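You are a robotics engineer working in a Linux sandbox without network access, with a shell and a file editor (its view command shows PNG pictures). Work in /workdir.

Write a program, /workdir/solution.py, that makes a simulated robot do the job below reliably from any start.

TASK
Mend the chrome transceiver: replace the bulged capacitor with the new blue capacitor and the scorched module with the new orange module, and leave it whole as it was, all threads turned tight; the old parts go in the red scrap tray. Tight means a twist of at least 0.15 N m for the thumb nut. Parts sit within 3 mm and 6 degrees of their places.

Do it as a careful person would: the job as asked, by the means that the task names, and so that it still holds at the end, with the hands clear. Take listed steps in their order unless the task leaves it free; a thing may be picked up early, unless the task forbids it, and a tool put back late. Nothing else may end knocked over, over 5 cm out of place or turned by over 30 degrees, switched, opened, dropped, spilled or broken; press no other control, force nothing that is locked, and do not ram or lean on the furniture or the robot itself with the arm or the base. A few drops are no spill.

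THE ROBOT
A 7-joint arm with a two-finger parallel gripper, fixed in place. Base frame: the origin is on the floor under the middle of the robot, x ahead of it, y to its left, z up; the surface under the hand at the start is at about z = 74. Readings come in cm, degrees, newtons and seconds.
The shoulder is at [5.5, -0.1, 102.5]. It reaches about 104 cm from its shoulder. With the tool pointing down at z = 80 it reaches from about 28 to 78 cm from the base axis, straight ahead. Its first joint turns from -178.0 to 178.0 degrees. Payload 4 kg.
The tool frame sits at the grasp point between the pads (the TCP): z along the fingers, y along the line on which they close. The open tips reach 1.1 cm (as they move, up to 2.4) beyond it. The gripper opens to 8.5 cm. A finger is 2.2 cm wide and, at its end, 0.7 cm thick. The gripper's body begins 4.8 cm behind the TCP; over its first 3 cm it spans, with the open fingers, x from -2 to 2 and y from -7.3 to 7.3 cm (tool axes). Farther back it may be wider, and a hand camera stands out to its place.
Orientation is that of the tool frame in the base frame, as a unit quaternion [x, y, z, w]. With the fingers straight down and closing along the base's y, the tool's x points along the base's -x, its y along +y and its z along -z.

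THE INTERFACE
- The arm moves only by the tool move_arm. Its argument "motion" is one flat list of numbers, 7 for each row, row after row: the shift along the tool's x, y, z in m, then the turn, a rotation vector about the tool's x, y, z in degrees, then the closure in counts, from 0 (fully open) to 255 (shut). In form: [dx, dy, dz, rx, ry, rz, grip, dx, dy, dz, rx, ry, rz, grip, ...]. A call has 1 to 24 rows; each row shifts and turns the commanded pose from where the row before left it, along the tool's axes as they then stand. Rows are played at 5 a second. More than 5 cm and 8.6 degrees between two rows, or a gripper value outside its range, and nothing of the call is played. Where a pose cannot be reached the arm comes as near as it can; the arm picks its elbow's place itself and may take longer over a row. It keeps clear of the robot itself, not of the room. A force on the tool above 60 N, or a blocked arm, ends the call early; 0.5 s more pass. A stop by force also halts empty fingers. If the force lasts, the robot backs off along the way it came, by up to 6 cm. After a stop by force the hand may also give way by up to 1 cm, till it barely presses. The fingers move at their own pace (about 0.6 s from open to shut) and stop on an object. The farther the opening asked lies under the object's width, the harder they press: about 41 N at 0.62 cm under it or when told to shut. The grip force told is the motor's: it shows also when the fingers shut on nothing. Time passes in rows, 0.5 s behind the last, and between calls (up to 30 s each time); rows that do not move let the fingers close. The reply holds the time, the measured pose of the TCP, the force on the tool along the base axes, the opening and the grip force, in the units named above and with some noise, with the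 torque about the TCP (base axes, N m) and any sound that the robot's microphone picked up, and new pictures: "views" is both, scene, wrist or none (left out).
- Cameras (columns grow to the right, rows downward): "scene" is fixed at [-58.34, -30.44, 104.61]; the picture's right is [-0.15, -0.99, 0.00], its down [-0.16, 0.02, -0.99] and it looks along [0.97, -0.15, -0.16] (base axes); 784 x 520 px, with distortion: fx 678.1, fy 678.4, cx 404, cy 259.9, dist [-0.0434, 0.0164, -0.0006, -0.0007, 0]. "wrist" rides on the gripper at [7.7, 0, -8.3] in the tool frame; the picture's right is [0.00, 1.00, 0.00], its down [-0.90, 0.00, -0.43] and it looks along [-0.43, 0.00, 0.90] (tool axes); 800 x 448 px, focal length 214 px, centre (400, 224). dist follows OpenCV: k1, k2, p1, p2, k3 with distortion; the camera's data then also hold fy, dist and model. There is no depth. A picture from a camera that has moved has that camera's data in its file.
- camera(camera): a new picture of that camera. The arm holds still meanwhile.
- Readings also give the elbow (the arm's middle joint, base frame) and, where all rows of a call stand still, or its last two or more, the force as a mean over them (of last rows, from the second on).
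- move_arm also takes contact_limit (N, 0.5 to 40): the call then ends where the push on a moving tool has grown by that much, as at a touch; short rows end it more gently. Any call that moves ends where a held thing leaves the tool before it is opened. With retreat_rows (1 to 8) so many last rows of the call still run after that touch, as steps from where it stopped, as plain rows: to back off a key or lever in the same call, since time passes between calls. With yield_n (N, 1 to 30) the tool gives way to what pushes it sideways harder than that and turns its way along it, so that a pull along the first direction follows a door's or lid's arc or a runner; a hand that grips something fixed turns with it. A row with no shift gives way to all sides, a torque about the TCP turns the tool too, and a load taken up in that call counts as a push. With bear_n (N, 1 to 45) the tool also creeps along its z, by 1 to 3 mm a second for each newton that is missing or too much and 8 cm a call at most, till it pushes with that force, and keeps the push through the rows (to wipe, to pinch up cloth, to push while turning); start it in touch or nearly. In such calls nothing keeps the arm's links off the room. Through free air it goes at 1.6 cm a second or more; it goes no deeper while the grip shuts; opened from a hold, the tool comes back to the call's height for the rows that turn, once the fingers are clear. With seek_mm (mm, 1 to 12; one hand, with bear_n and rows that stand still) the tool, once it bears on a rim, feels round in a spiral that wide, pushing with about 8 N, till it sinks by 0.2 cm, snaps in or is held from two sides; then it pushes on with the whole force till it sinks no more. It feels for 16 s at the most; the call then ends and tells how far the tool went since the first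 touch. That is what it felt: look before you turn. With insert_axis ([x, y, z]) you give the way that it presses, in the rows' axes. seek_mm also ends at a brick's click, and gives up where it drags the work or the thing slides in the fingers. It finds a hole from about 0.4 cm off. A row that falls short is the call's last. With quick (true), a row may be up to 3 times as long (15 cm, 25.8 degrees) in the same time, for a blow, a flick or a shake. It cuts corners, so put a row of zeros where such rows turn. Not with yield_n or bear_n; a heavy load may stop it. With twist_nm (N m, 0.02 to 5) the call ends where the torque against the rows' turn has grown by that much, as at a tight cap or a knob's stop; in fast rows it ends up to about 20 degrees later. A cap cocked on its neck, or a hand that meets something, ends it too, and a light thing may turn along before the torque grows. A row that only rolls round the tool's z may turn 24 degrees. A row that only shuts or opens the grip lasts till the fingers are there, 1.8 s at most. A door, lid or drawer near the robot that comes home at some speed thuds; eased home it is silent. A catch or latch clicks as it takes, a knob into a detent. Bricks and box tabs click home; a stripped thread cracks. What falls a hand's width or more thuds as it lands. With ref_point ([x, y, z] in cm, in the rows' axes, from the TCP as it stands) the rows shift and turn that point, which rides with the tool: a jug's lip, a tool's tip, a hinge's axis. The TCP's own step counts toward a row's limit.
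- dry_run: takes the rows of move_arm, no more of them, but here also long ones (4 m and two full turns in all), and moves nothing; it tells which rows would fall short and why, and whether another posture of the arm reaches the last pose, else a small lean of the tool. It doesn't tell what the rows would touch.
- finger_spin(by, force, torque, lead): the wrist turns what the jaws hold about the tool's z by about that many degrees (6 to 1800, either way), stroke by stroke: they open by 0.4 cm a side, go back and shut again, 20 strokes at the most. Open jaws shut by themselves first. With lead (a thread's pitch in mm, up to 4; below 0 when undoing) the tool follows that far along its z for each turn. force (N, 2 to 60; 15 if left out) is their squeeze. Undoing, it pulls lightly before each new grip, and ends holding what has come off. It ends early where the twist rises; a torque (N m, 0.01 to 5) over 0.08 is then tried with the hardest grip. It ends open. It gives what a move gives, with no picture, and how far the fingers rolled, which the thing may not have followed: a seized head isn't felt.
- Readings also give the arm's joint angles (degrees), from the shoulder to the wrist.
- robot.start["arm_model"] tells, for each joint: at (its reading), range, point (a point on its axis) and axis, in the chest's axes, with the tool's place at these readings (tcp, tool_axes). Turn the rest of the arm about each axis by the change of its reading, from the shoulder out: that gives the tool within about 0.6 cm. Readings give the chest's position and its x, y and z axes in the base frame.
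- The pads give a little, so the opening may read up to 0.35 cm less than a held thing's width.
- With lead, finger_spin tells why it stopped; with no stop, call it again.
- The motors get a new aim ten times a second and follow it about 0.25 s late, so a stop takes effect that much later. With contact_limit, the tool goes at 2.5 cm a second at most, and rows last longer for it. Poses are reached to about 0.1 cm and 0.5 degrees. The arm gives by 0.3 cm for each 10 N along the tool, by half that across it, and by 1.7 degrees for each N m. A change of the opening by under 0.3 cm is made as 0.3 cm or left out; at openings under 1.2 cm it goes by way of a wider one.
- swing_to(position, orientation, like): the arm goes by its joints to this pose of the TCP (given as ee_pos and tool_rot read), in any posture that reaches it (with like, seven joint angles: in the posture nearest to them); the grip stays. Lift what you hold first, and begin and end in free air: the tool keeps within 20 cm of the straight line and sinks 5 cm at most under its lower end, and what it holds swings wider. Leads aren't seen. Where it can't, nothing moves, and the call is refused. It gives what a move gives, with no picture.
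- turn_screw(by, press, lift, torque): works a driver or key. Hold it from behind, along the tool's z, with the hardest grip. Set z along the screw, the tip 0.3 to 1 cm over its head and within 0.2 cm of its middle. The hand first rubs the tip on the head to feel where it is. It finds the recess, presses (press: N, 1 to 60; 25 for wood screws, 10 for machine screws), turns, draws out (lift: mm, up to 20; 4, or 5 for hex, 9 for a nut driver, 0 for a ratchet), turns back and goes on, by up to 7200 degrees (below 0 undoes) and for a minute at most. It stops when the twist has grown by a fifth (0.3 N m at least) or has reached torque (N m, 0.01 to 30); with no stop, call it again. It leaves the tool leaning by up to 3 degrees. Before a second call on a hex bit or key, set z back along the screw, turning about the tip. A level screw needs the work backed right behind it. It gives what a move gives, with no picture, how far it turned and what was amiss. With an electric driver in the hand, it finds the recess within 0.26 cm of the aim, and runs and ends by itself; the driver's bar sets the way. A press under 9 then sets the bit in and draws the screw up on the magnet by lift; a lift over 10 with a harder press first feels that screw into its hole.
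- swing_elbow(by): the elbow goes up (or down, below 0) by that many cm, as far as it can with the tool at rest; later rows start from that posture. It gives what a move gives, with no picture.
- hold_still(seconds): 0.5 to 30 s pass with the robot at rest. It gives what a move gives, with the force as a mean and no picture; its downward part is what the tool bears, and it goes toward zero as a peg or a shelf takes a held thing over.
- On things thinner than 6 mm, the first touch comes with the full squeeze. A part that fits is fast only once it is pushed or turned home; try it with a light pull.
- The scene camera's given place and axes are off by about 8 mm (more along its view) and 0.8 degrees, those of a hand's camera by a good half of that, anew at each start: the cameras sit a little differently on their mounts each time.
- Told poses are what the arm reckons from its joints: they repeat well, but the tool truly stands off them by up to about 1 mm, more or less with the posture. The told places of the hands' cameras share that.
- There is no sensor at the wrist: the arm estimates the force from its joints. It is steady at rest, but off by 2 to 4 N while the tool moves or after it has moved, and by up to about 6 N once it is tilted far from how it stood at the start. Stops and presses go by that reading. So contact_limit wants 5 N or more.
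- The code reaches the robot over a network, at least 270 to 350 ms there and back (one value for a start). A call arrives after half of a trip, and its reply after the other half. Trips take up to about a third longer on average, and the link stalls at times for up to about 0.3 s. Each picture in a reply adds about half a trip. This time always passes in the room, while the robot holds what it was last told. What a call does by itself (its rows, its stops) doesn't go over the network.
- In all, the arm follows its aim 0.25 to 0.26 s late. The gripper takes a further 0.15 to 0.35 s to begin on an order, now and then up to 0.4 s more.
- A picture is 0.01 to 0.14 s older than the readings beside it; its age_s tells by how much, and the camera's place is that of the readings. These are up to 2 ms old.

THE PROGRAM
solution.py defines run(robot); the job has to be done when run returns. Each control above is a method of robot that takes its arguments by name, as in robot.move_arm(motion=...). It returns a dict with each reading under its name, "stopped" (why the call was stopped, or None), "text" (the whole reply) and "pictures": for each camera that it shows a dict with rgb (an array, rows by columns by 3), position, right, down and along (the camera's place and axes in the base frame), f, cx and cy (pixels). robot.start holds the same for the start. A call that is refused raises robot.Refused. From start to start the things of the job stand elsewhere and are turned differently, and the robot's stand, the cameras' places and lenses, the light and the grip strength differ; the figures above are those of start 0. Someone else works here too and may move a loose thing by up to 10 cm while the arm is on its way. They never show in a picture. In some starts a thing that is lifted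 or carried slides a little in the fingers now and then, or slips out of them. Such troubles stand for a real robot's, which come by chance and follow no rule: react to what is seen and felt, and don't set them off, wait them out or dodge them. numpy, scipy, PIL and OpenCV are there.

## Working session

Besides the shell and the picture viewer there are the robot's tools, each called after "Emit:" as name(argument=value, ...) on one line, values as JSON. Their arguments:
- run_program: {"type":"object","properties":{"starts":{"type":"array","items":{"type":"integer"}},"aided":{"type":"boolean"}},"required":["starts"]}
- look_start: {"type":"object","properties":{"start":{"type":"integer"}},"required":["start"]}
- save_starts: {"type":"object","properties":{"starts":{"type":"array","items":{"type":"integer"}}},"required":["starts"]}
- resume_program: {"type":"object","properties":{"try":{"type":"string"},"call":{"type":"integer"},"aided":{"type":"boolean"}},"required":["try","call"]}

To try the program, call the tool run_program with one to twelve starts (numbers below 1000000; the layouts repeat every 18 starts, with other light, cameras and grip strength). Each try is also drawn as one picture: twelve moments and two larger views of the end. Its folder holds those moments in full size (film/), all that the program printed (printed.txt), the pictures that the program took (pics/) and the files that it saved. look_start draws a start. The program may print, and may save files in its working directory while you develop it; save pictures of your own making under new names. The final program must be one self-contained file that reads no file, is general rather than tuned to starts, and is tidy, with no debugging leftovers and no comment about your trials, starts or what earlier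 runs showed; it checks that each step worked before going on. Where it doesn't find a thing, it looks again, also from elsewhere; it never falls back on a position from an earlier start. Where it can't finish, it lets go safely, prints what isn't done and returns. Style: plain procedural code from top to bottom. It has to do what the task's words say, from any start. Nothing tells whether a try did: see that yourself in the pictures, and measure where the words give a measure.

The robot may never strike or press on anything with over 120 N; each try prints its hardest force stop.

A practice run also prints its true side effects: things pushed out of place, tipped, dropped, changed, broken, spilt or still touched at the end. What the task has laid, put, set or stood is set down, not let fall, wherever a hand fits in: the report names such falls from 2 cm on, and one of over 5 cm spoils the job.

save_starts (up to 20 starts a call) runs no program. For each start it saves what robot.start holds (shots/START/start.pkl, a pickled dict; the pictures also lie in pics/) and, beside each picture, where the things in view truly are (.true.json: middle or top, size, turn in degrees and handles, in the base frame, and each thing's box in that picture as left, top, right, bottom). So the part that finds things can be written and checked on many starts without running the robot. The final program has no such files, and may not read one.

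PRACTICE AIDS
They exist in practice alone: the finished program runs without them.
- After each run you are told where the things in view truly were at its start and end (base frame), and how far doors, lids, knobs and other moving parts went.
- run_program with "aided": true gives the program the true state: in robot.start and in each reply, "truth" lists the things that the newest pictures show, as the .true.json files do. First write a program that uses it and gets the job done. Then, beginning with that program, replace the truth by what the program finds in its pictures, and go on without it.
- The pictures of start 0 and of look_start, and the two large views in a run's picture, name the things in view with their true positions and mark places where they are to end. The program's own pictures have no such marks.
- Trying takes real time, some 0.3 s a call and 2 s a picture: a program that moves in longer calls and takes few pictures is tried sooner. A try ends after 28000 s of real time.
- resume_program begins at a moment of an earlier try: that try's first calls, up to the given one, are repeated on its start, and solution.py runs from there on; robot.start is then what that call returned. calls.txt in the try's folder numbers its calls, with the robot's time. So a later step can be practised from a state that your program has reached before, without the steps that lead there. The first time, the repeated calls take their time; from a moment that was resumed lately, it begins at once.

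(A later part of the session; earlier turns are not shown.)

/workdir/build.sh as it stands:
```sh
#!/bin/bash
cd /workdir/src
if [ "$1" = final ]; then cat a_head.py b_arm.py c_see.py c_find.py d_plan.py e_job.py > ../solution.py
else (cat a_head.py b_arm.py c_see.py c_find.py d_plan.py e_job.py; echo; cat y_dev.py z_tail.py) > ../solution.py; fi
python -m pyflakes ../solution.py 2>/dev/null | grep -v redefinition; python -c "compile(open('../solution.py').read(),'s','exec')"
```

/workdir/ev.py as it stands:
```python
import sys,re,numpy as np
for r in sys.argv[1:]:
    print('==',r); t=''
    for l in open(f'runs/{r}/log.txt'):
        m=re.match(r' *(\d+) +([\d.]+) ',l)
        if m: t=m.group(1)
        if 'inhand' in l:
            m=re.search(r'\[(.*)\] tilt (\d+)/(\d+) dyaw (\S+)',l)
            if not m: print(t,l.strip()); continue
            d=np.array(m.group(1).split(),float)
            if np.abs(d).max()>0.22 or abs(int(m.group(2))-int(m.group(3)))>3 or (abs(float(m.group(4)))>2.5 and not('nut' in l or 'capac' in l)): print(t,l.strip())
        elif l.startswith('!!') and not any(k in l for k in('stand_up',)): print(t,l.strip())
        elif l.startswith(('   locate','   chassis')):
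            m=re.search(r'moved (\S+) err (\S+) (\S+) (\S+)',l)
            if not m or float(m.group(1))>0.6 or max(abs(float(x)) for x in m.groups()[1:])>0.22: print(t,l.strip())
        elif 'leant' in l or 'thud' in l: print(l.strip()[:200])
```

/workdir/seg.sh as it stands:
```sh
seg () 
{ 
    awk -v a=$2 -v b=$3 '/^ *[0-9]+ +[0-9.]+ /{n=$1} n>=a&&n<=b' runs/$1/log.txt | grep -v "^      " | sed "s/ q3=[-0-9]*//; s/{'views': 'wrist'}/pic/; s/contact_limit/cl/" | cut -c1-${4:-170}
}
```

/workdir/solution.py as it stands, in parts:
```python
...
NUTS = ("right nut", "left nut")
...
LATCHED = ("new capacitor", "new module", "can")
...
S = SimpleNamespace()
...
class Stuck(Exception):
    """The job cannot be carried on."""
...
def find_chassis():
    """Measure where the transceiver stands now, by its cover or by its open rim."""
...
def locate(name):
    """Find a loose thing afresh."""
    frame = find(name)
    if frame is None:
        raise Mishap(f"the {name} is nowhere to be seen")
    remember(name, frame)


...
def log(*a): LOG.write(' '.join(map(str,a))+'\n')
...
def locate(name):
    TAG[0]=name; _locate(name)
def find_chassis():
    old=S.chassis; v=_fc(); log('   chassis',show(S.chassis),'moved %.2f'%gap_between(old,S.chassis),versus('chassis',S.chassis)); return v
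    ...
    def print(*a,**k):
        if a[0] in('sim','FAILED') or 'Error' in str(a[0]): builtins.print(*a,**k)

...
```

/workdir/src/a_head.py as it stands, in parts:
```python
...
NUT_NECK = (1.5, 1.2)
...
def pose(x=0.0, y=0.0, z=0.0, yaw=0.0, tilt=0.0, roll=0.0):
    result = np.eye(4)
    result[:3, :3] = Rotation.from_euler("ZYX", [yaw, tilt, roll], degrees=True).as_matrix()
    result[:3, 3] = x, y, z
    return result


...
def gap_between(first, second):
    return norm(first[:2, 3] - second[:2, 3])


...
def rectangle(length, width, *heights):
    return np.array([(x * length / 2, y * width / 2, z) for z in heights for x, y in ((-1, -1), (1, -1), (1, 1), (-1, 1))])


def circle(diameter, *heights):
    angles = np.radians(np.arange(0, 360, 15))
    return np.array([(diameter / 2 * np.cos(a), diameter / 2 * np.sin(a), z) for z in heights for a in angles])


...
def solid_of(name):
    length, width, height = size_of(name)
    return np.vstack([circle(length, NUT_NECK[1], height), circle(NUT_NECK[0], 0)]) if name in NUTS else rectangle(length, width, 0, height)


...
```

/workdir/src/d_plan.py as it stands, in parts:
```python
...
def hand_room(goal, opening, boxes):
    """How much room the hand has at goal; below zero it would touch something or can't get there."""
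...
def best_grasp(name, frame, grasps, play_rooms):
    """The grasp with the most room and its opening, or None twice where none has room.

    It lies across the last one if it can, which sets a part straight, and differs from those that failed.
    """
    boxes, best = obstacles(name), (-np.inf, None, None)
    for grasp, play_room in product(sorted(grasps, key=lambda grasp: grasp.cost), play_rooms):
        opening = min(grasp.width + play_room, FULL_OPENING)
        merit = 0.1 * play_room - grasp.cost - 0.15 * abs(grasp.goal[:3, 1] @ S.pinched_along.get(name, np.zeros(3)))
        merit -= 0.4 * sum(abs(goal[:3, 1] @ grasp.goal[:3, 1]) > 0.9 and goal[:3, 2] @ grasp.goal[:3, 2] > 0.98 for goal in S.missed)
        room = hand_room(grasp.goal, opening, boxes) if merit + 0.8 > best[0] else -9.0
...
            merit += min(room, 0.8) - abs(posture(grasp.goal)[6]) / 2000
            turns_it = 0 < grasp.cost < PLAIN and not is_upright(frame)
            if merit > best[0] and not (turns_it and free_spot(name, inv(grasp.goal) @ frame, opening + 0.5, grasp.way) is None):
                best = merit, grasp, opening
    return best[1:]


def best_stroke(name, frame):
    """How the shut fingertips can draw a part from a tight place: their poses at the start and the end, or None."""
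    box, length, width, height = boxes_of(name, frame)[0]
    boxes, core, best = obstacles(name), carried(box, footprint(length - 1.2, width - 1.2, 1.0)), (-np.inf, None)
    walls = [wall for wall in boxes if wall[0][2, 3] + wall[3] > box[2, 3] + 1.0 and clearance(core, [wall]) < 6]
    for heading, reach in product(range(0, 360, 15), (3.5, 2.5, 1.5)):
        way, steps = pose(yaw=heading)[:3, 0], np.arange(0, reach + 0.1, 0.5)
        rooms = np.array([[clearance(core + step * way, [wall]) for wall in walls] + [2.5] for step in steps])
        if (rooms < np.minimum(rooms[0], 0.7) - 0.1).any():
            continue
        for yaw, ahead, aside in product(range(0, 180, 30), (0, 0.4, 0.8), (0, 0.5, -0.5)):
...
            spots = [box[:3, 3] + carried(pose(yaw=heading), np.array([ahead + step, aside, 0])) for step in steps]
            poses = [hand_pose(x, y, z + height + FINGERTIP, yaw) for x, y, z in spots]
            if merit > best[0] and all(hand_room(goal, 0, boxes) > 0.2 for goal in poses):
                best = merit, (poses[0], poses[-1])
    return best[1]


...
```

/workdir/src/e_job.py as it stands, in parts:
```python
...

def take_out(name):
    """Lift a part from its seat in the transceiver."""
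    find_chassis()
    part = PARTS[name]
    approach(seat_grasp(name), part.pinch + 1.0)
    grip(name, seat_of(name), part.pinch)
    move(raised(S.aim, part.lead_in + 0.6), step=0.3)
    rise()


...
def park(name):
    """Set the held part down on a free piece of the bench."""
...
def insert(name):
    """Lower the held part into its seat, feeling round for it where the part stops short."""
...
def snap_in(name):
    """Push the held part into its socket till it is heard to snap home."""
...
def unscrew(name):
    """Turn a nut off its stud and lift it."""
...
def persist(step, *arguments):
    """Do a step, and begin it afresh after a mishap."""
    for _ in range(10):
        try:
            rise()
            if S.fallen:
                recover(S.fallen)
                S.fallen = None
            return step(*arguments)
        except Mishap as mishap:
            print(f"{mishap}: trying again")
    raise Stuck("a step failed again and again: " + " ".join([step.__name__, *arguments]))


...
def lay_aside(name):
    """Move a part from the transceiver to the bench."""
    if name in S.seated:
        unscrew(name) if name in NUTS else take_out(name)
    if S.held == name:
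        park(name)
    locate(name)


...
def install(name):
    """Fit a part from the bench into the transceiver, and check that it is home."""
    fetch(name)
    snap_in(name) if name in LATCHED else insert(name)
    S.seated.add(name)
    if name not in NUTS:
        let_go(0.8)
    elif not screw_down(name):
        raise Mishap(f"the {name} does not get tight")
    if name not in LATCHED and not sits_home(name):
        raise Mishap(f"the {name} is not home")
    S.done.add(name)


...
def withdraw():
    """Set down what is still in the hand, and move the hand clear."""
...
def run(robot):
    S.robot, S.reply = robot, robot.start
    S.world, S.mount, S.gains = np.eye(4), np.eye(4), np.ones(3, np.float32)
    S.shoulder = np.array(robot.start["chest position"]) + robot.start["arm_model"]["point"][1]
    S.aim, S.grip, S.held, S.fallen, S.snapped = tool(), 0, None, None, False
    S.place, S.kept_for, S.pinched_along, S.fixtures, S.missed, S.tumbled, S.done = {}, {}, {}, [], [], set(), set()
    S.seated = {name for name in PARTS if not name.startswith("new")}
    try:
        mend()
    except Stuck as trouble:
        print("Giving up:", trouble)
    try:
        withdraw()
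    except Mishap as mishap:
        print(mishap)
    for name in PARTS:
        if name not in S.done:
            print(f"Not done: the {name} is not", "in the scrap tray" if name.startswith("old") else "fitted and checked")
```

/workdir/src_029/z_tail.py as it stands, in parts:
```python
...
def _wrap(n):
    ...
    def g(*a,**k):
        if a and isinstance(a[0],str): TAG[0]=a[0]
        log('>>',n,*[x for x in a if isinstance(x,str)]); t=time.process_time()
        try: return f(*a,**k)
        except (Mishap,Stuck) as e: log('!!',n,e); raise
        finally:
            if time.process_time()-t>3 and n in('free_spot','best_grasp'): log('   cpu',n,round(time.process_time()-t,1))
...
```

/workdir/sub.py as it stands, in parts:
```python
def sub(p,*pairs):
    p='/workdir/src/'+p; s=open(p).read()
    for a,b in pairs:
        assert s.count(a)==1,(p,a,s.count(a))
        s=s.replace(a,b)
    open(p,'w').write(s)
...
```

Emit:
resume_program(try="028_start4", call=258, aided=true)

```text
start 4: the program ran to its end; ended at 1158 s after 57 calls; force stops 0; side effects: none; picture: runs/036_start4/film.png
truly, at the start (base frame, cm): chrome cover middle [43.0, 50.1, 81.0], turned -45.0 degrees; blue capacitor middle [43.6, 28.6, 74.9], turned 81.0 degrees; orange module middle [59.0, 24.6, 75.2], turned 86.0 degrees; thumb nut middle [36.8, 56.3, 81.4], turned -45.0 degrees; thumb nut middle [49.2, 43.8, 81.4], turned -45.0 degrees; red scrap tray top [61.4, 38.0, 74.4], turned -45.0 degrees; short bubble sheet middle [68.4, 21.1, 74.2], its own corners [[55.0, 17.5, 74.2], [64.9, 7.6, 74.2], [81.9, 24.6, 74.2], [72.0, 34.5, 74.2]], 100% lying open; red scrap tray middle [61.4, 38.0, 75.1], turned -45.0 degrees
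truly, at the end (base frame, cm): loudspeaker middle [23.2, 48.7, 74.8], turned 45.0 degrees; chrome cover middle [22.5, 66.4, 76.2], turned -45.0 degrees; blue capacitor middle [39.1, 34.3, 75.2], turned -38.0 degrees; orange module middle [59.0, 24.6, 75.2], turned 86.0 degrees; screening can middle [32.4, 39.5, 75.5], turned -45.0 degrees; thumb nut middle [16.1, 54.3, 75.2], turned -48.0 degrees; thumb nut middle [41.7, 28.9, 75.2], turned 164.0 degrees; bulged capacitor middle [61.1, 38.2, 75.3], turned 72.0 degrees; scorched module middle [46.7, 48.1, 76.2], turned -45.0 degrees; red scrap tray top [61.4, 38.0, 74.4], turned -45.0 degrees; red scrap tray middle [61.4, 38.0, 75.1], turned -45.0 degrees; short bubble sheet middle [68.4, 21.1, 74.2], its own corners [[55.0, 17.5, 74.2], [64.9, 7.6, 74.2], [81.9, 24.6, 74.2], [72.0, 34.5, 74.2]], 100% lying open; transceiver chassis middle [42.5, 49.6, 77.7], turned -45.0 degrees
the old capacitor had to be drawn into the open: trying again
sim 1157.5 real 87 cpu 19
```

```bash
cd /workdir && . seg.sh; seg 036_start4 0 220 120 | grep -v "^>>" | grep -E "locate|bear|STOP|!! [sR]"
```

```text
   locate-in old capacitor -1.38 -2.46 75.90 yaw 119.0 err 0.27 -0.14 0.00 dyaw 1.0 tilt 90/90
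   7 1049.7 move_  -2.08  -1.23  79.15 y   0 l  0 w0.00 F[ 2 -2  2] {'cl': 6} STOP
   8 1050.9 move_  -2.06  -1.20  79.14 y   0 l  0 w0.00 F[ 2 -3  4] {'bear_n': 5} 
   9 1052.7 move_  -0.74  -1.07  79.16 y   0 l  0 w0.00 F[-1  0  6] {'bear_n': 5} 
!! seize the old capacitor had to be drawn into the open
   locate-in old capacitor -0.58 -2.12 75.90 yaw 119.9 err 0.28 -0.16 -0.00 dyaw 1.8 tilt 90/90
   locate tray 21.49 4.40 74.00 yaw -0.0 moved 0.0 err 0.18 -0.14 0.00 dyaw -0.1 tilt 0/0
  51 1148.1 move_  20.99   4.39  77.66 y 120 l  0 w2.59 F[ 2 -2  3] {'cl': 6} STOP
   locate tray 21.47 4.45 74.00 yaw 0.0 moved 0.1 err 0.16 -0.09 0.00 dyaw -0.0 tilt 0/0
!! RESULT ok
```

```bash
cd /workdir && ./build.sh && grep -n "^SCENARIO\|^FAULTS" solution.py | cut -c1-60; cp -r src src_036; ls -d runs/025* | wc -l; timeout 550 python t9.py $(ls runs | grep ^025 | head -5) 2>&1 | cut -c1-200 | tail -30
```

```text
1578:FAULTS=0.0
1603:SCENARIO=None and ['speaker','old capacitor','can','old
9
025_start1 31 new capacitor BAD [-0.42  0.01 -0.  ] 90 90  ['tipped c/t90 0.91+0.86'] 0.4s
025_start1 129 left nut ok [-0.19  0.12  0.05] 0 0  ['nut/t0 0.90+0.85', 'tipped n/t180 0.94+0.64', 'tipped n/t90 0.81+0.47', 'tipped n/t90 0.81+0.44', 'tipped n/t90 0.83+0.41', 'tipped n/t90 0.81+0.3
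025_start10 94 right nut ok [ 0.04 -0.07  0.05] 0 0  ['nut/t0 0.92+0.79', 'tipped n/t180 0.92+0.55', 'tipped n/t90 0.83+0.49', 'tipped n/t90 0.82+0.30', 'tipped n/t90 0.82+0.42', 'tipped n/t90 0.82+0.
025_start10 148 cover BAD [0.21 0.01 0.  ] 0 0  ['cover/t0 0.92+0.77'] 0.3s
025_start15 31 new capacitor BAD [-0.21 -0.25  0.  ] 90 90  ['tipped c/t90 0.91+0.88'] 0.4s
025_start15 59 new capacitor BAD [-0.24 -0.21  0.  ] 90 90  ['tipped c/t90 0.91+0.81', 'tipped c/t180 0.82+0.40'] 0.4s
025_start15 243 old capacitor no sight 0.00
025_start16 31 new capacitor BAD [ 0.09 -0.26 -0.  ] 90 90  ['tipped c/t90 0.92+0.88'] 0.4s
```

Emit:
run_program(starts=[108,109,110,111,112,113,114,115,116], aided=true)

```text
start 108: the program ran to its end; ended at 1803 s after 450 calls; force stops 0; side effects: none; picture: runs/037_start108/film.png
truly, at the start (base frame, cm): chrome cover middle [35.9, -43.0, 81.0], turned -135.0 degrees; blue capacitor middle [13.0, -44.6, 74.9], turned 133.0 degrees; orange module middle [26.3, -52.7, 75.2], turned 77.0 degrees; thumb nut middle [42.1, -36.8, 81.4], turned -135.0 degrees; thumb nut middle [29.7, -49.2, 81.4], turned -135.0 degrees; red scrap tray top [18.7, -59.4, 74.4], turned 58.0 degrees; red scrap tray middle [18.7, -59.4, 75.1], turned 58.0 degrees; transceiver chassis middle [35.5, -42.5, 77.7], turned -135.0 degrees
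truly, at the end (base frame, cm): chrome cover middle [35.9, -43.0, 81.0], turned -136.0 degrees; thumb nut middle [42.2, -36.8, 81.4], turned -3.0 degrees; thumb nut middle [29.7, -49.2, 81.4], turned 110.0 degrees; bulged capacitor middle [19.3, -57.9, 75.7], turned 148.0 degrees; scorched module middle [17.3, -61.5, 75.6], turned -122.0 degrees; red scrap tray top [18.7, -59.4, 74.4], turned 58.0 degrees; transceiver chassis middle [35.5, -42.5, 77.7], turned -135.0 degrees; transceiver leaflet middle [56.5, -59.1, 87.3], turned -152.0 degrees; red scrap tray middle [18.7, -59.4, 75.1], turned 58.0 degrees
sim 1803.1 real 1367 cpu 39

start 109: the program ran to its end; ended at 1757 s after 463 calls; force stops 0; side effects: none; picture: runs/037_start109/film.png
truly, at the start (base frame, cm): chrome cover middle [43.0, -35.9, 81.0], turned -135.0 degrees; blue capacitor middle [31.4, -25.6, 74.9], turned -136.0 degrees; orange module middle [13.5, -47.5, 75.2], turned 123.0 degrees; thumb nut middle [49.2, -29.7, 81.4], turned -135.0 degrees; thumb nut middle [36.8, -42.2, 81.4], turned -135.0 degrees; red scrap tray top [30.6, -49.9, 74.4], turned -148.0 degrees; red scrap tray middle [30.6, -49.9, 75.1], turned -148.0 degrees; short bubble sheet middle [14.0, -61.4, 74.2], its own corners [[10.5, -47.9, 74.2], [0.6, -57.8, 74.2], [17.5, -74.8, 74.2], [27.4, -64.9, 74.2]], 100% lying open; transceiver chassis middle [42.5, -35.5, 77.7], turned -135.0 degrees
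truly, at the end (base frame, cm): chrome cover middle [43.0, -36.1, 81.0], turned -135.0 degrees; thumb nut middle [49.2, -29.7, 81.4], turned -65.0 degrees; thumb nut middle [36.7, -42.2, 81.4], turned 60.0 degrees; bulged capacitor middle [29.3, -50.6, 75.7], turned 123.0 degrees; scorched module middle [32.6, -48.5, 75.6], turned -147.0 degrees; red scrap tray top [30.6, -49.9, 74.4], turned -148.0 degrees; transceiver chassis middle [42.5, -35.5, 77.7], turned -135.0 degrees; transceiver leaflet middle [63.0, -49.5, 87.3], turned -139.0 degrees; red scrap tray middle [30.6, -49.9, 75.1], turned -148.0 degrees
the fingers did not get the right nut: trying again
sim 1756.5 real 1336 cpu 41

start 110: the program ran to its end; ended at 1790 s after 455 calls; force stops 0; side effects: none; picture: runs/037_start110/film.png
truly, at the start (base frame, cm): chrome cover middle [43.0, -50.1, 81.0], turned -135.0 degrees; blue capacitor middle [25.1, -61.0, 74.9], turned -43.0 degrees; orange module middle [27.8, -45.1, 75.2], turned 149.0 degrees; thumb nut middle [49.2, -43.9, 81.4], turned -135.0 degrees; thumb nut middle [36.8, -56.3, 81.4], turned -135.0 degrees; red scrap tray top [31.0, -68.5, 74.4], turned -135.0 degrees
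truly, at the end (base frame, cm): chrome cover middle [43.0, -50.1, 81.0], turned -135.0 degrees; thumb nut middle [49.2, -43.9, 81.4], turned 105.0 degrees; thumb nut middle [36.7, -56.3, 81.4], turned 57.0 degrees; bulged capacitor middle [32.0, -67.2, 75.7], turned 135.0 degrees; scorched module middle [29.2, -70.3, 75.6], turned -105.0 degrees; red scrap tray top [31.0, -68.5, 74.4], turned -135.0 degrees; transceiver chassis middle [42.5, -49.6, 77.7], turned -135.0 degrees; transceiver leaflet middle [67.9, -65.1, 87.3], turned -138.0 degrees; red scrap tray middle [31.0, -68.5, 75.1], turned -135.0 degrees
the fingers did not get the new capacitor: trying again
sim 1790.2 real 1329 cpu 43

start 111: the program ran to its end; ended at 1689 s after 436 calls; force stops 0; side effects: none; picture: runs/037_start111/film.png
truly, at the start (base frame, cm): chrome cover middle [43.0, -50.1, 81.0], turned -135.0 degrees; blue capacitor middle [55.6, -37.7, 74.9], turned -105.0 degrees; orange module middle [18.8, -52.2, 75.2], turned -111.0 degrees; thumb nut middle [49.2, -43.8, 81.4], turned -135.0 degrees; thumb nut middle [36.8, -56.3, 81.4], turned -135.0 degrees; red scrap tray top [31.0, -68.4, 74.4], turned -135.0 degrees; transceiver chassis middle [42.5, -49.6, 77.7], turned -135.0 degrees; red scrap tray middle [31.0, -68.4, 75.1], turned -135.0 degrees; short bubble sheet middle [14.0, -75.5, 74.2], its own corners [[10.5, -62.1, 74.2], [0.6, -72.0, 74.2], [17.5, -89.0, 74.2], [27.4, -79.1, 74.2]], 100% lying open
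truly, at the end (base frame, cm): chrome cover middle [43.1, -50.1, 81.0], turned -135.0 degrees; thumb nut middle [49.2, -43.9, 81.4], turned -77.0 degrees; thumb nut middle [36.7, -56.3, 81.4], turned -117.0 degrees; bulged capacitor middle [30.0, -69.2, 75.7], turned 135.0 degrees; scorched module middle [32.7, -66.7, 75.6], turned -135.0 degrees; red scrap tray top [31.0, -68.5, 74.4], turned -135.0 degrees; transceiver chassis middle [42.5, -49.6, 77.7], turned -135.0 degrees; transceiver leaflet middle [57.1, -73.0, 87.3], turned -131.0 degrees; red scrap tray middle [31.0, -68.5, 75.1], turned -135.0 degrees
sim 1689.2 real 1276 cpu 39

start 112: the program ran to its end; ended at 1770 s after 436 calls; force stops 0; side effects: none; picture: runs/037_start112/film.png
truly, at the start (base frame, cm): chrome cover middle [43.0, 50.1, 81.0], turned -45.0 degrees; blue capacitor middle [43.6, 28.6, 74.9], turned 81.0 degrees; orange module middle [59.0, 24.6, 75.2], turned 86.0 degrees; thumb nut middle [36.8, 56.3, 81.4], turned -45.0 degrees; thumb nut middle [49.2, 43.8, 81.4], turned -45.0 degrees; red scrap tray top [61.4, 38.0, 74.4], turned -45.0 degrees; short bubble sheet middle [68.4, 21.1, 74.2], its own corners [[55.0, 17.5, 74.2], [64.9, 7.6, 74.2], [81.9, 24.6, 74.2], [72.0, 34.5, 74.2]], 100% lying open
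truly, at the end (base frame, cm): chrome cover middle [43.0, 50.1, 81.0], turned -45.0 degrees; thumb nut middle [36.8, 56.3, 81.4], turned -162.0 degrees; thumb nut middle [49.2, 43.8, 81.4], turned -160.0 degrees; bulged capacitor middle [61.1, 38.3, 75.7], turned -105.0 degrees; scorched module middle [63.8, 35.5, 75.6], turned -45.0 degrees; red scrap tray top [61.4, 38.0, 74.4], turned -45.0 degrees; transceiver chassis middle [42.5, 49.6, 77.7], turned -45.0 degrees; transceiver leaflet middle [54.8, 76.0, 87.3], turned -33.0 degrees; red scrap tray middle [61.4, 38.0, 75.1], turned -45.0 degrees
sim 1769.5 real 1331 cpu 39

start 113: the program ran to its end; ended at 1746 s after 428 calls; force stops 0; side effects: none; picture: runs/037_start113/film.png
truly, at the start (base frame, cm): chrome cover middle [46.5, -53.6, 81.0], turned -135.0 degrees; blue capacitor middle [19.0, -59.5, 74.9], turned 116.0 degrees; orange module middle [35.5, -43.0, 75.2], turned -126.0 degrees; thumb nut middle [52.7, -47.4, 81.4], turned -135.0 degrees; thumb nut middle [40.3, -59.8, 81.4], turned -135.0 degrees; red scrap tray top [33.4, -67.7, 74.4], turned -170.0 degrees; transceiver chassis middle [46.1, -53.1, 77.7], turned -135.0 degrees
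truly, at the end (base frame, cm): chrome cover middle [46.6, -53.7, 81.0], turned -135.0 degrees; thumb nut middle [52.7, -47.4, 81.4], turned 95.0 degrees; thumb nut middle [40.3, -59.8, 81.4], turned -142.0 degrees; bulged capacitor middle [32.2, -69.3, 75.7], turned 100.0 degrees; scorched module middle [34.8, -67.4, 75.6], turned -110.0 degrees; red scrap tray top [33.4, -67.7, 74.4], turned -170.0 degrees; transceiver chassis middle [46.1, -53.2, 77.7], turned -135.0 degrees; red scrap tray middle [33.4, -67.7, 75.1], turned -170.0 degrees; transceiver leaflet middle [62.7, -80.9, 87.3], turned -140.0 degrees
sim 1745.9 real 1276 cpu 42

start 114: the program ran to its end; ended at 2122 s after 593 calls; force stops 0; side effects: none; picture: runs/037_start114/film.png
truly, at the start (base frame, cm): chrome cover middle [43.0, -43.0, 81.0], turned -135.0 degrees; blue capacitor middle [21.0, -51.6, 75.4], turned 123.0 degrees; orange module middle [25.1, -44.1, 75.2], turned -66.0 degrees; thumb nut middle [49.2, -36.8, 81.4], turned -135.0 degrees; thumb nut middle [36.8, -49.2, 81.4], turned -135.0 degrees; red scrap tray top [31.2, -59.1, 74.4], turned -136.0 degrees; transceiver chassis middle [42.5, -42.5, 77.7], turned -135.0 degrees
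truly, at the end (base frame, cm): chrome cover middle [42.9, -42.9, 81.0], turned -135.0 degrees; thumb nut middle [49.2, -36.7, 81.4], turned -87.0 degrees; thumb nut middle [36.8, -49.2, 81.4], turned -21.0 degrees; bulged capacitor middle [32.2, -58.0, 75.7], turned 135.0 degrees; scorched module middle [29.4, -60.9, 75.6], turned -135.0 degrees; red scrap tray top [31.2, -59.1, 74.4], turned -136.0 degrees; transceiver chassis middle [42.5, -42.5, 77.7], turned -135.0 degrees; transceiver leaflet middle [67.4, -60.3, 87.3], turned -127.0 degrees; red scrap tray middle [31.2, -59.1, 75.1], turned -136.0 degrees
the fingers did not get the new capacitor: trying again
the new capacitor slipped out of the fingers: trying again
the fingers did not get the right nut: trying again
sim 2121.8 real 1581 cpu 67

start 115: the program ran to its end; ended at 1922 s after 517 calls; force stops 0; side effects: none; picture: runs/037_start115/film.png
truly, at the start (base frame, cm): chrome cover middle [39.4, -39.5, 81.0], turned -135.0 degrees; blue capacitor middle [12.2, -53.3, 74.9], turned 113.0 degrees; orange module middle [14.6, -42.1, 75.2], turned 99.0 degrees; thumb nut middle [45.7, -33.2, 81.4], turned -135.0 degrees; thumb nut middle [33.2, -45.7, 81.4], turned -135.0 degrees; red scrap tray top [24.8, -55.4, 74.4], turned 140.0 degrees; short bubble sheet middle [10.5, -64.9, 74.2], its own corners [[6.9, -51.5, 74.2], [-3.0, -61.4, 74.2], [14.0, -78.4, 74.2], [23.9, -68.5, 74.2]], 100% lying open; red scrap tray middle [24.8, -55.4, 75.1], turned 140.0 degrees; transceiver chassis middle [39.0, -39.0, 77.7], turned -135.0 degrees
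truly, at the end (base frame, cm): chrome cover middle [39.5, -39.5, 81.0], turned -135.0 degrees; thumb nut middle [45.7, -33.2, 81.4], turned -64.0 degrees; thumb nut middle [33.2, -45.7, 81.4], turned -175.0 degrees; bulged capacitor middle [23.5, -54.5, 75.7], turned -131.0 degrees; scorched module middle [26.5, -57.0, 75.6], turned 139.0 degrees; red scrap tray top [24.8, -55.4, 74.4], turned 140.0 degrees; transceiver chassis middle [39.0, -39.0, 77.7], turned -135.0 degrees; transceiver leaflet middle [61.7, -49.2, 87.3], turned -144.0 degrees; red scrap tray middle [24.8, -55.4, 75.1], turned 140.0 degrees
the right nut slipped out of the fingers: trying again
the fingers did not get the speaker: trying again
sim 1921.6 real 1427 cpu 66

start 116: the program ran to its end; ended at 1736 s after 436 calls; force stops 0; side effects: none; picture: runs/037_start116/film.png
truly, at the start (base frame, cm): chrome cover middle [50.1, -43.0, 81.0], turned -135.0 degrees; blue capacitor middle [25.3, -57.9, 74.9], turned -90.0 degrees; orange module middle [22.8, -48.2, 75.2], turned -84.0 degrees; thumb nut middle [56.3, -36.8, 81.4], turned -135.0 degrees; thumb nut middle [43.8, -49.2, 81.4], turned -135.0 degrees; red scrap tray top [40.0, -59.8, 74.4], turned 21.0 degrees; short bubble sheet middle [21.1, -68.4, 74.2], its own corners [[17.5, -55.0, 74.2], [7.6, -64.9, 74.2], [24.6, -81.9, 74.2], [34.5, -72.0, 74.2]], 100% lying open; red scrap tray middle [40.0, -59.8, 75.1], turned 21.0 degrees; transceiver chassis middle [49.6, -42.5, 77.7], turned -135.0 degrees
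truly, at the end (base frame, cm): chrome cover middle [50.1, -43.0, 81.0], turned -135.0 degrees; thumb nut middle [56.3, -36.7, 81.4], turned -74.0 degrees; thumb nut middle [43.9, -49.2, 81.4], turned -93.0 degrees; bulged capacitor middle [39.4, -60.0, 75.7], turned -99.0 degrees; scorched module middle [36.7, -61.0, 75.6], turned -159.0 degrees; red scrap tray top [40.0, -59.8, 74.4], turned 21.0 degrees; transceiver chassis middle [49.6, -42.5, 77.7], turned -135.0 degrees; transceiver leaflet middle [65.3, -66.0, 87.3], turned -129.0 degrees; red scrap tray middle [40.0, -59.8, 75.1], turned 21.0 degrees
sim 1735.9 real 1285 cpu 41
```

```bash
cd /workdir; python ev.py $(ls runs | grep ^037) | grep -v "locate new capacitor .*moved 0.[0-5]" | cut -c1-130 | awk 'NR<=90'; grep -c REFUSED runs/037*/log.txt
```

```text
== 037_start108
== 037_start109
357 !! seize the fingers did not get the right nut
357 !! take_up the fingers did not get the right nut
357 !! install the fingers did not get the right nut
364 locate right nut -9.35 -16.00 74.67 yaw 176.5 moved 8.2 err -0.03 0.13 0.04 dyaw -5.5 tilt 67/63
371 inhand lifted right nut [0.01 0.06 0.02] tilt 67/63 dyaw -5.4 w 2.65
== 037_start110
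49 !! seize the fingers did not get the new capacitor
49 !! take_up the fingers did not get the new capacitor
60 locate new capacitor 28.01 -3.02 74.90 yaw 11.6 moved 6.7 err -0.07 0.14 -0.00 dyaw 0.6 tilt 90/90
227 inhand lifted old capacitor [-0.23 -0.12  0.02] tilt 0/0 dyaw 0.0 w 1.79
== 037_start111
27 locate new module 18.47 -15.73 74.00 yaw 23.2 moved 0.2 err -0.28 0.10 0.00 dyaw -0.4 tilt 0/0
29 chassis 0.01 0.01 74.00 yaw -0.1 moved 0.02 err -0.24 0.08 0.00 dyaw 0.3 tilt 0/0
39 chassis -0.01 0.01 74.00 yaw -0.2 moved 0.02 err -0.26 0.08 0.00 dyaw 0.2 tilt 0/0
65 chassis -0.01 -0.02 74.00 yaw 0.1 moved 0.03 err -0.26 0.05 0.00 dyaw 0.5 tilt 0/0
89 inhand lifted right nut [ 0.16 -0.33  0.07] tilt 0/0 dyaw 39.4 w 2.67
108 chassis 0.03 -0.02 74.00 yaw -0.1 moved 0.03 err -0.23 0.05 0.00 dyaw 0.3 tilt 0/0
116 chassis 0.03 -0.02 74.00 yaw -0.1 moved 0.00 err -0.23 0.05 0.00 dyaw 0.3 tilt 0/0
124 inhand lifted left nut [ 0.14 -0.26 -0.04] tilt 0/0 dyaw 0.1 w 2.71
143 inhand lifted cover [-0.27 -0.06 -0.01] tilt 0/0 dyaw 0.3 w 1.39
152 locate cover -30.20 -0.02 74.00 yaw 90.4 moved 0.2 err -0.26 0.06 0.00 dyaw 0.8 tilt 0/0
196 chassis 0.01 0.02 74.00 yaw -0.1 moved 0.05 err -0.25 0.09 0.00 dyaw 0.3 tilt 0/0
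204 inhand lifted old capacitor [-0.34 -0.09  0.06] tilt 0/0 dyaw 0.3 w 1.82
213 locate tray 21.55 4.32 74.00 yaw -0.1 moved 0.0 err -0.23 0.02 0.00 dyaw 0.3 tilt 0/0
263 locate new module 18.48 -15.72 74.00 yaw 23.6 moved 0.0 err -0.27 0.11 0.00 dyaw -0.0 tilt 0/0
270 inhand lifted new module [0.17 0.06 0.31] tilt 1/0 dyaw -0.0 w 2.01
272 inhand hover new module [ 0.08 -0.11  0.27] tilt 1/0 dyaw 0.3 w 2.01
276 inhand felt new module [ 0.09 -0.09  0.28] tilt 1/0 dyaw -0.4 w 2.01
293 inhand hover can [0.23 0.09 0.01] tilt 0/0 dyaw 0.3 w 4.12
297 inhand felt can [ 0.26 -0.    0.04] tilt 0/0 dyaw 0.2 w 4.12
305 locate speaker -15.98 -13.05 74.00 yaw 89.9 moved 0.0 err -0.24 -0.00 0.05 dyaw 0.3 tilt 0/0
332 locate cover -30.21 -0.03 74.00 yaw 90.4 moved 0.0 err -0.27 0.04 0.00 dyaw 0.8 tilt 0/0
351 chassis -0.05 0.15 74.00 yaw -0.2 moved 0.20 err -0.30 0.22 0.00 dyaw 0.2 tilt 0/0
362 inhand lifted right nut [-0.26  0.04 -0.  ] tilt 0/0 dyaw 32.7 w 2.71
374 chassis -0.03 0.08 74.00 yaw -0.1 moved 0.07 err -0.28 0.15 0.00 dyaw 0.3 tilt 0/0
382 chassis -0.05 0.10 74.00 yaw -0.2 moved 0.03 err -0.31 0.17 0.00 dyaw 0.2 tilt 0/0
394 chassis -0.00 0.08 74.00 yaw -0.2 moved 0.05 err -0.25 0.16 0.00 dyaw 0.2 tilt 0/0
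417 chassis -0.02 0.06 74.00 yaw -0.0 moved 0.03 err -0.27 0.13 0.00 dyaw 0.4 tilt 0/0
425 chassis -0.02 0.09 74.00 yaw -0.1 moved 0.03 err -0.28 0.17 0.00 dyaw 0.3 tilt 0/0
== 037_start112
54 !! REFUSED swing_to it found no way there; nothing moved [ 18.  46.   0.  88. -43.  77. 139.] [12.7, 28.1, 2.8, 123.2, -76.1, 4
174 locate speaker -12.72 -14.98 74.00 yaw 179.9 moved 0.3 err 0.23 0.03 0.05 dyaw -0.3 tilt 0/0
315 inhand lifted speaker [ 0.23 -0.05 -0.04] tilt 1/0 dyaw -0.3 w 4.41
344 inhand hover cover [ 0.25 -0.05 -0.05] tilt 0/0 dyaw -0.2 w 1.4
412 inhand felt left nut [ 0.23 -0.03  0.01] tilt 0/0 dyaw 3.6 w 2.73
== 037_start113
== 037_start114
43 locate new capacitor 21.40 -9.37 77.29 yaw -0.6 moved 0.8 err -0.15 0.04 0.69 dyaw 11.3 tilt 90/180
49 !! seize the fingers did not get the new capacitor
49 !! take_up the fingers did not get the new capacitor
58 locate new capacitor 23.79 -8.98 75.46 yaw -20.6 moved 1.6 err 0.13 -0.14 0.06 dyaw 0.4 tilt 90/90
109 !! park the new capacitor slipped out of the fingers
112 locate-in new capacitor 16.82 -14.66 74.00 yaw -6.0 err -0.49 0.55 0.30 dyaw 20.0 tilt 90/0
120 locate new capacitor 18.46 -15.84 74.90 yaw -26.2 moved 3.7 err 0.08 -0.10 0.00 dyaw -0.2 tilt 90/90
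421 inhand lifted speaker [ 0.04 -0.1   0.43] tilt 1/0 dyaw -0.2 w 4.39
423 inhand hover speaker [ 0.07 -0.1   0.5 ] tilt 1/0 dyaw 0.1 w 4.39
430 inhand felt speaker [ 0.09 -0.03  0.37] tilt 1/1 dyaw -0.0 w 4.39
471 !! seize the fingers did not get the right nut
471 !! take_up the fingers did not get the right nut
471 !! install the fingers did not get the right nut
478 locate right nut 13.17 -17.36 76.50 yaw -7.5 moved 6.9 err 0.04 -0.09 0.05 dyaw 41.4 tilt 180/180
== 037_start115
90  424.5 swing   6.98 -14.57  88.90 y -49 l  0 w0.00 F[-1 -2 -1] q3=2  STOP heard: thud stopped: the held thing left the tool; th
90 !! park the right nut slipped out of the fingers
90 !! lay_aside the right nut slipped out of the fingers
92 locate-in right nut 5.85 -11.10 75.35 yaw -164.6 err -0.18 -0.25 0.15 dyaw 28.4 tilt 180/90
96 locate right nut 4.73 -11.33 76.50 yaw 18.6 moved 4.0 err -0.10 -0.14 0.05 dyaw 31.6 tilt 180/180
313 !! seize the fingers did not get the speaker
313 !! take_up the fingers did not get the speaker
313 !! install the fingers did not get the speaker
322 locate speaker -4.99 -15.21 74.00 yaw 179.8 moved 8.1 err 0.01 -0.13 0.05 dyaw -0.2 tilt 0/0
401 chassis -0.03 0.01 74.00 yaw -0.2 moved 0.00 no truth
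405 locate right nut -0.05 -14.93 76.50 yaw -3.8 moved 0.1 no truth
== 037_start116
54 !! REFUSED swing_to it found no way there; nothing moved [  -7.   60.    0.   69.   45.   97. -142.] [-67.2, 33.5, -2.1, 98.8, 
runs/037_start108/log.txt:0
runs/037_start109/log.txt:0
runs/037_start110/log.txt:0
runs/037_start111/log.txt:0
runs/037_start112/log.txt:1
runs/037_start113/log.txt:0
runs/037_start114/log.txt:0
runs/037_start115/log.txt:0
runs/037_start116/log.txt:1
```

```bash
cd /workdir && python - <<'E'
from sub import *
sub('e_job.py',
('''def take_out(name):
    """Lift a part from its seat in the transceiver."""
    find_chassis()
''','''def take_out(name):
    """Lift a part from its seat in the transceiver."""
    if name in NUTS:
        return unscrew(name)
    find_chassis()
'''),
('''    if name in S.seated:
        unscrew(name) if name in NUTS else take_out(name)
    if S.held == name:
        park(name)
    locate(name)
''','''    if name in S.seated:
        take_out(name)
    if S.held == name:
        park(name)
    locate(name)
'''),
('''    if name in S.seated:
        unscrew(name) if name in NUTS else take_out(name)
    for _ in range(8):''','''    if name in S.seated:
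        take_out(name)
    for _ in range(8):'''),
('''    snap_in(name) if name in LATCHED else insert(name)
''','''    if name in LATCHED:
        snap_in(name)
    else:
        insert(name)
'''),
('''        except Mishap as mishap:
            print(f"{mishap}: trying again")
    raise Stuck("a step failed again and again: " + " ".join([step.__name__, *arguments]))
''','''        except (Mishap, S.robot.Refused) as mishap:
            print(f"{mishap}: trying again")
    raise Stuck("a step failed again and again")
'''),
('''    except Stuck as trouble:
        print("Giving up:", trouble)
    try:
        withdraw()
    except Mishap as mishap:
        print(mishap)
''','''    except Exception as trouble:
        print("Giving up:", trouble)
    try:
        withdraw()
    except (Mishap, robot.Refused) as mishap:
        print("The hand may not be clear:", mishap)
'''))
sub('z_tail.py',("except (Mishap,Stuck) as e: log('!!',n,e); raise","except (Mishap,Stuck) as e: log('!!',n,e); raise\n        except Exception: log(traceback.format_exc()); raise"))
E
./build.sh final; wc solution.py; awk 'length>135{print FILENAME": "FNR": "length}' solution.py; python - <<'E'
import re
s=open('/workdir/solution.py').read()
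for n in re.findall(r'^def (\w+)',s,re.M)+re.findall(r'\b([A-Z][A-Z_]{2,})\b(?=[ ,][^\n]*= )',s):
    if len(re.findall(r'\b'+n+r'\b',s))<2: print('unused',n)
for k in re.findall(r'^    "([a-z ]+)": \("',s,re.M):
    if s.count('"'+k+'"')<2: print('look unused?',k)
E
grep -n "seize" -A32 src/e_job.py | sed -n 1,36p
```

```text
 1504  8931 67354 solution.py
solution.py: 145: 140
solution.py: 1065: 145
80:def seize(name, frame, grasps, rough=False):
81-    """Pick up a loose part by the best of the grasps, which it gives. With rough, its pose is not well known."""
82-    grasp, opening = best_grasp(name, frame, grasps, (3.0, 2.0, 1.2, 0.6) if rough else (1.2, 0.6))
83-    tight = grasp is None or grasp.cost > AWKWARD or hand_room(grasp.goal, opening, obstacles(name)) < 0.25
84-    if rough and tight and name != "cover" and len(S.missed) % 3 < 2:
85-        stroke = best_stroke(name, frame)
86-        if stroke is not None:
87-            S.missed.append(stroke[1])
88-            draw_out(*stroke)
89-            raise Mishap(f"the {name} had to be drawn into the open")
90-    if grasp is None:
91-        raise Mishap(f"the hand has no room to take the {name}")
92-    if grasp.cost > 0:
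93-        S.missed.append(grasp.goal)
94-    if rough or grasp.cost >= PLAIN:
95-        approach(grasp.goal, opening, feel_from=8, short_by=1.2)
96-        grip(name, raised(frame, tool()[2, 3] - grasp.goal[2, 3]), (THINNEST, opening))
97-        start = S.aim
98-        if not move(raised(start, 3), step=0.2, contact_limit=7):
99-            move(start, step=0.2, contact_limit=7)
100-            S.place[name] = frame
101-            let_go()
102-            raise Mishap(f"the {name} is caught")
103-    else:
104-        approach(grasp.goal, opening)
105-        grip(name, frame, grasp.width)
106-    S.way, S.missed = grasp.way, []
107-    rise()
108-    return grasp
109-
110-
111-def take_up(name):
112-    """Pick a part from the bench. Tells whether it now sits in the hand as it must for putting it in."""
--
118:    return seize(name, frame, [*useful_grasps(name, frame), *plain_grasps(name, frame)]).cost == 0
119-
```

```bash
cd /workdir && python - <<'E'
from sub import *
sub('d_plan.py',('''        if room > -0.1 and all(hand_room(grasp.goal, width, boxes) > -0.1 for width in np.arange(grasp.width - 1, opening, 0.3)):
''','''        closing = (hand_room(grasp.goal, width, boxes) for width in np.arange(grasp.width - 1, opening, 0.3))
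        if room > -0.1 and all(left > -0.1 for left in closing):
'''),
('''            merit = rooms[-1].min() - (ahead + abs(aside)) / 3 - sum(gap_between(goal, pose(*box[:3, 3] + reach * way)) < 1 for goal in S.missed)
''','''            tried = sum(norm((box[:3, 3] + reach * way - goal[:3, 3])[:2]) < 1 for goal in S.missed)
            merit = rooms[-1].min() - (ahead + abs(aside)) / 3 - tried
'''))
sub('a_head.py',('''    return np.vstack([circle(length, NUT_NECK[1], height), circle(NUT_NECK[0], 0)]) if name in NUTS else rectangle(length, width, 0, height)
''','''    if name in NUTS:
        return np.vstack([circle(length, NUT_NECK[1], height), circle(NUT_NECK[0], 0)])
    return rectangle(length, width, 0, height)
'''))
E
./build.sh
```

```text
(no output)
```

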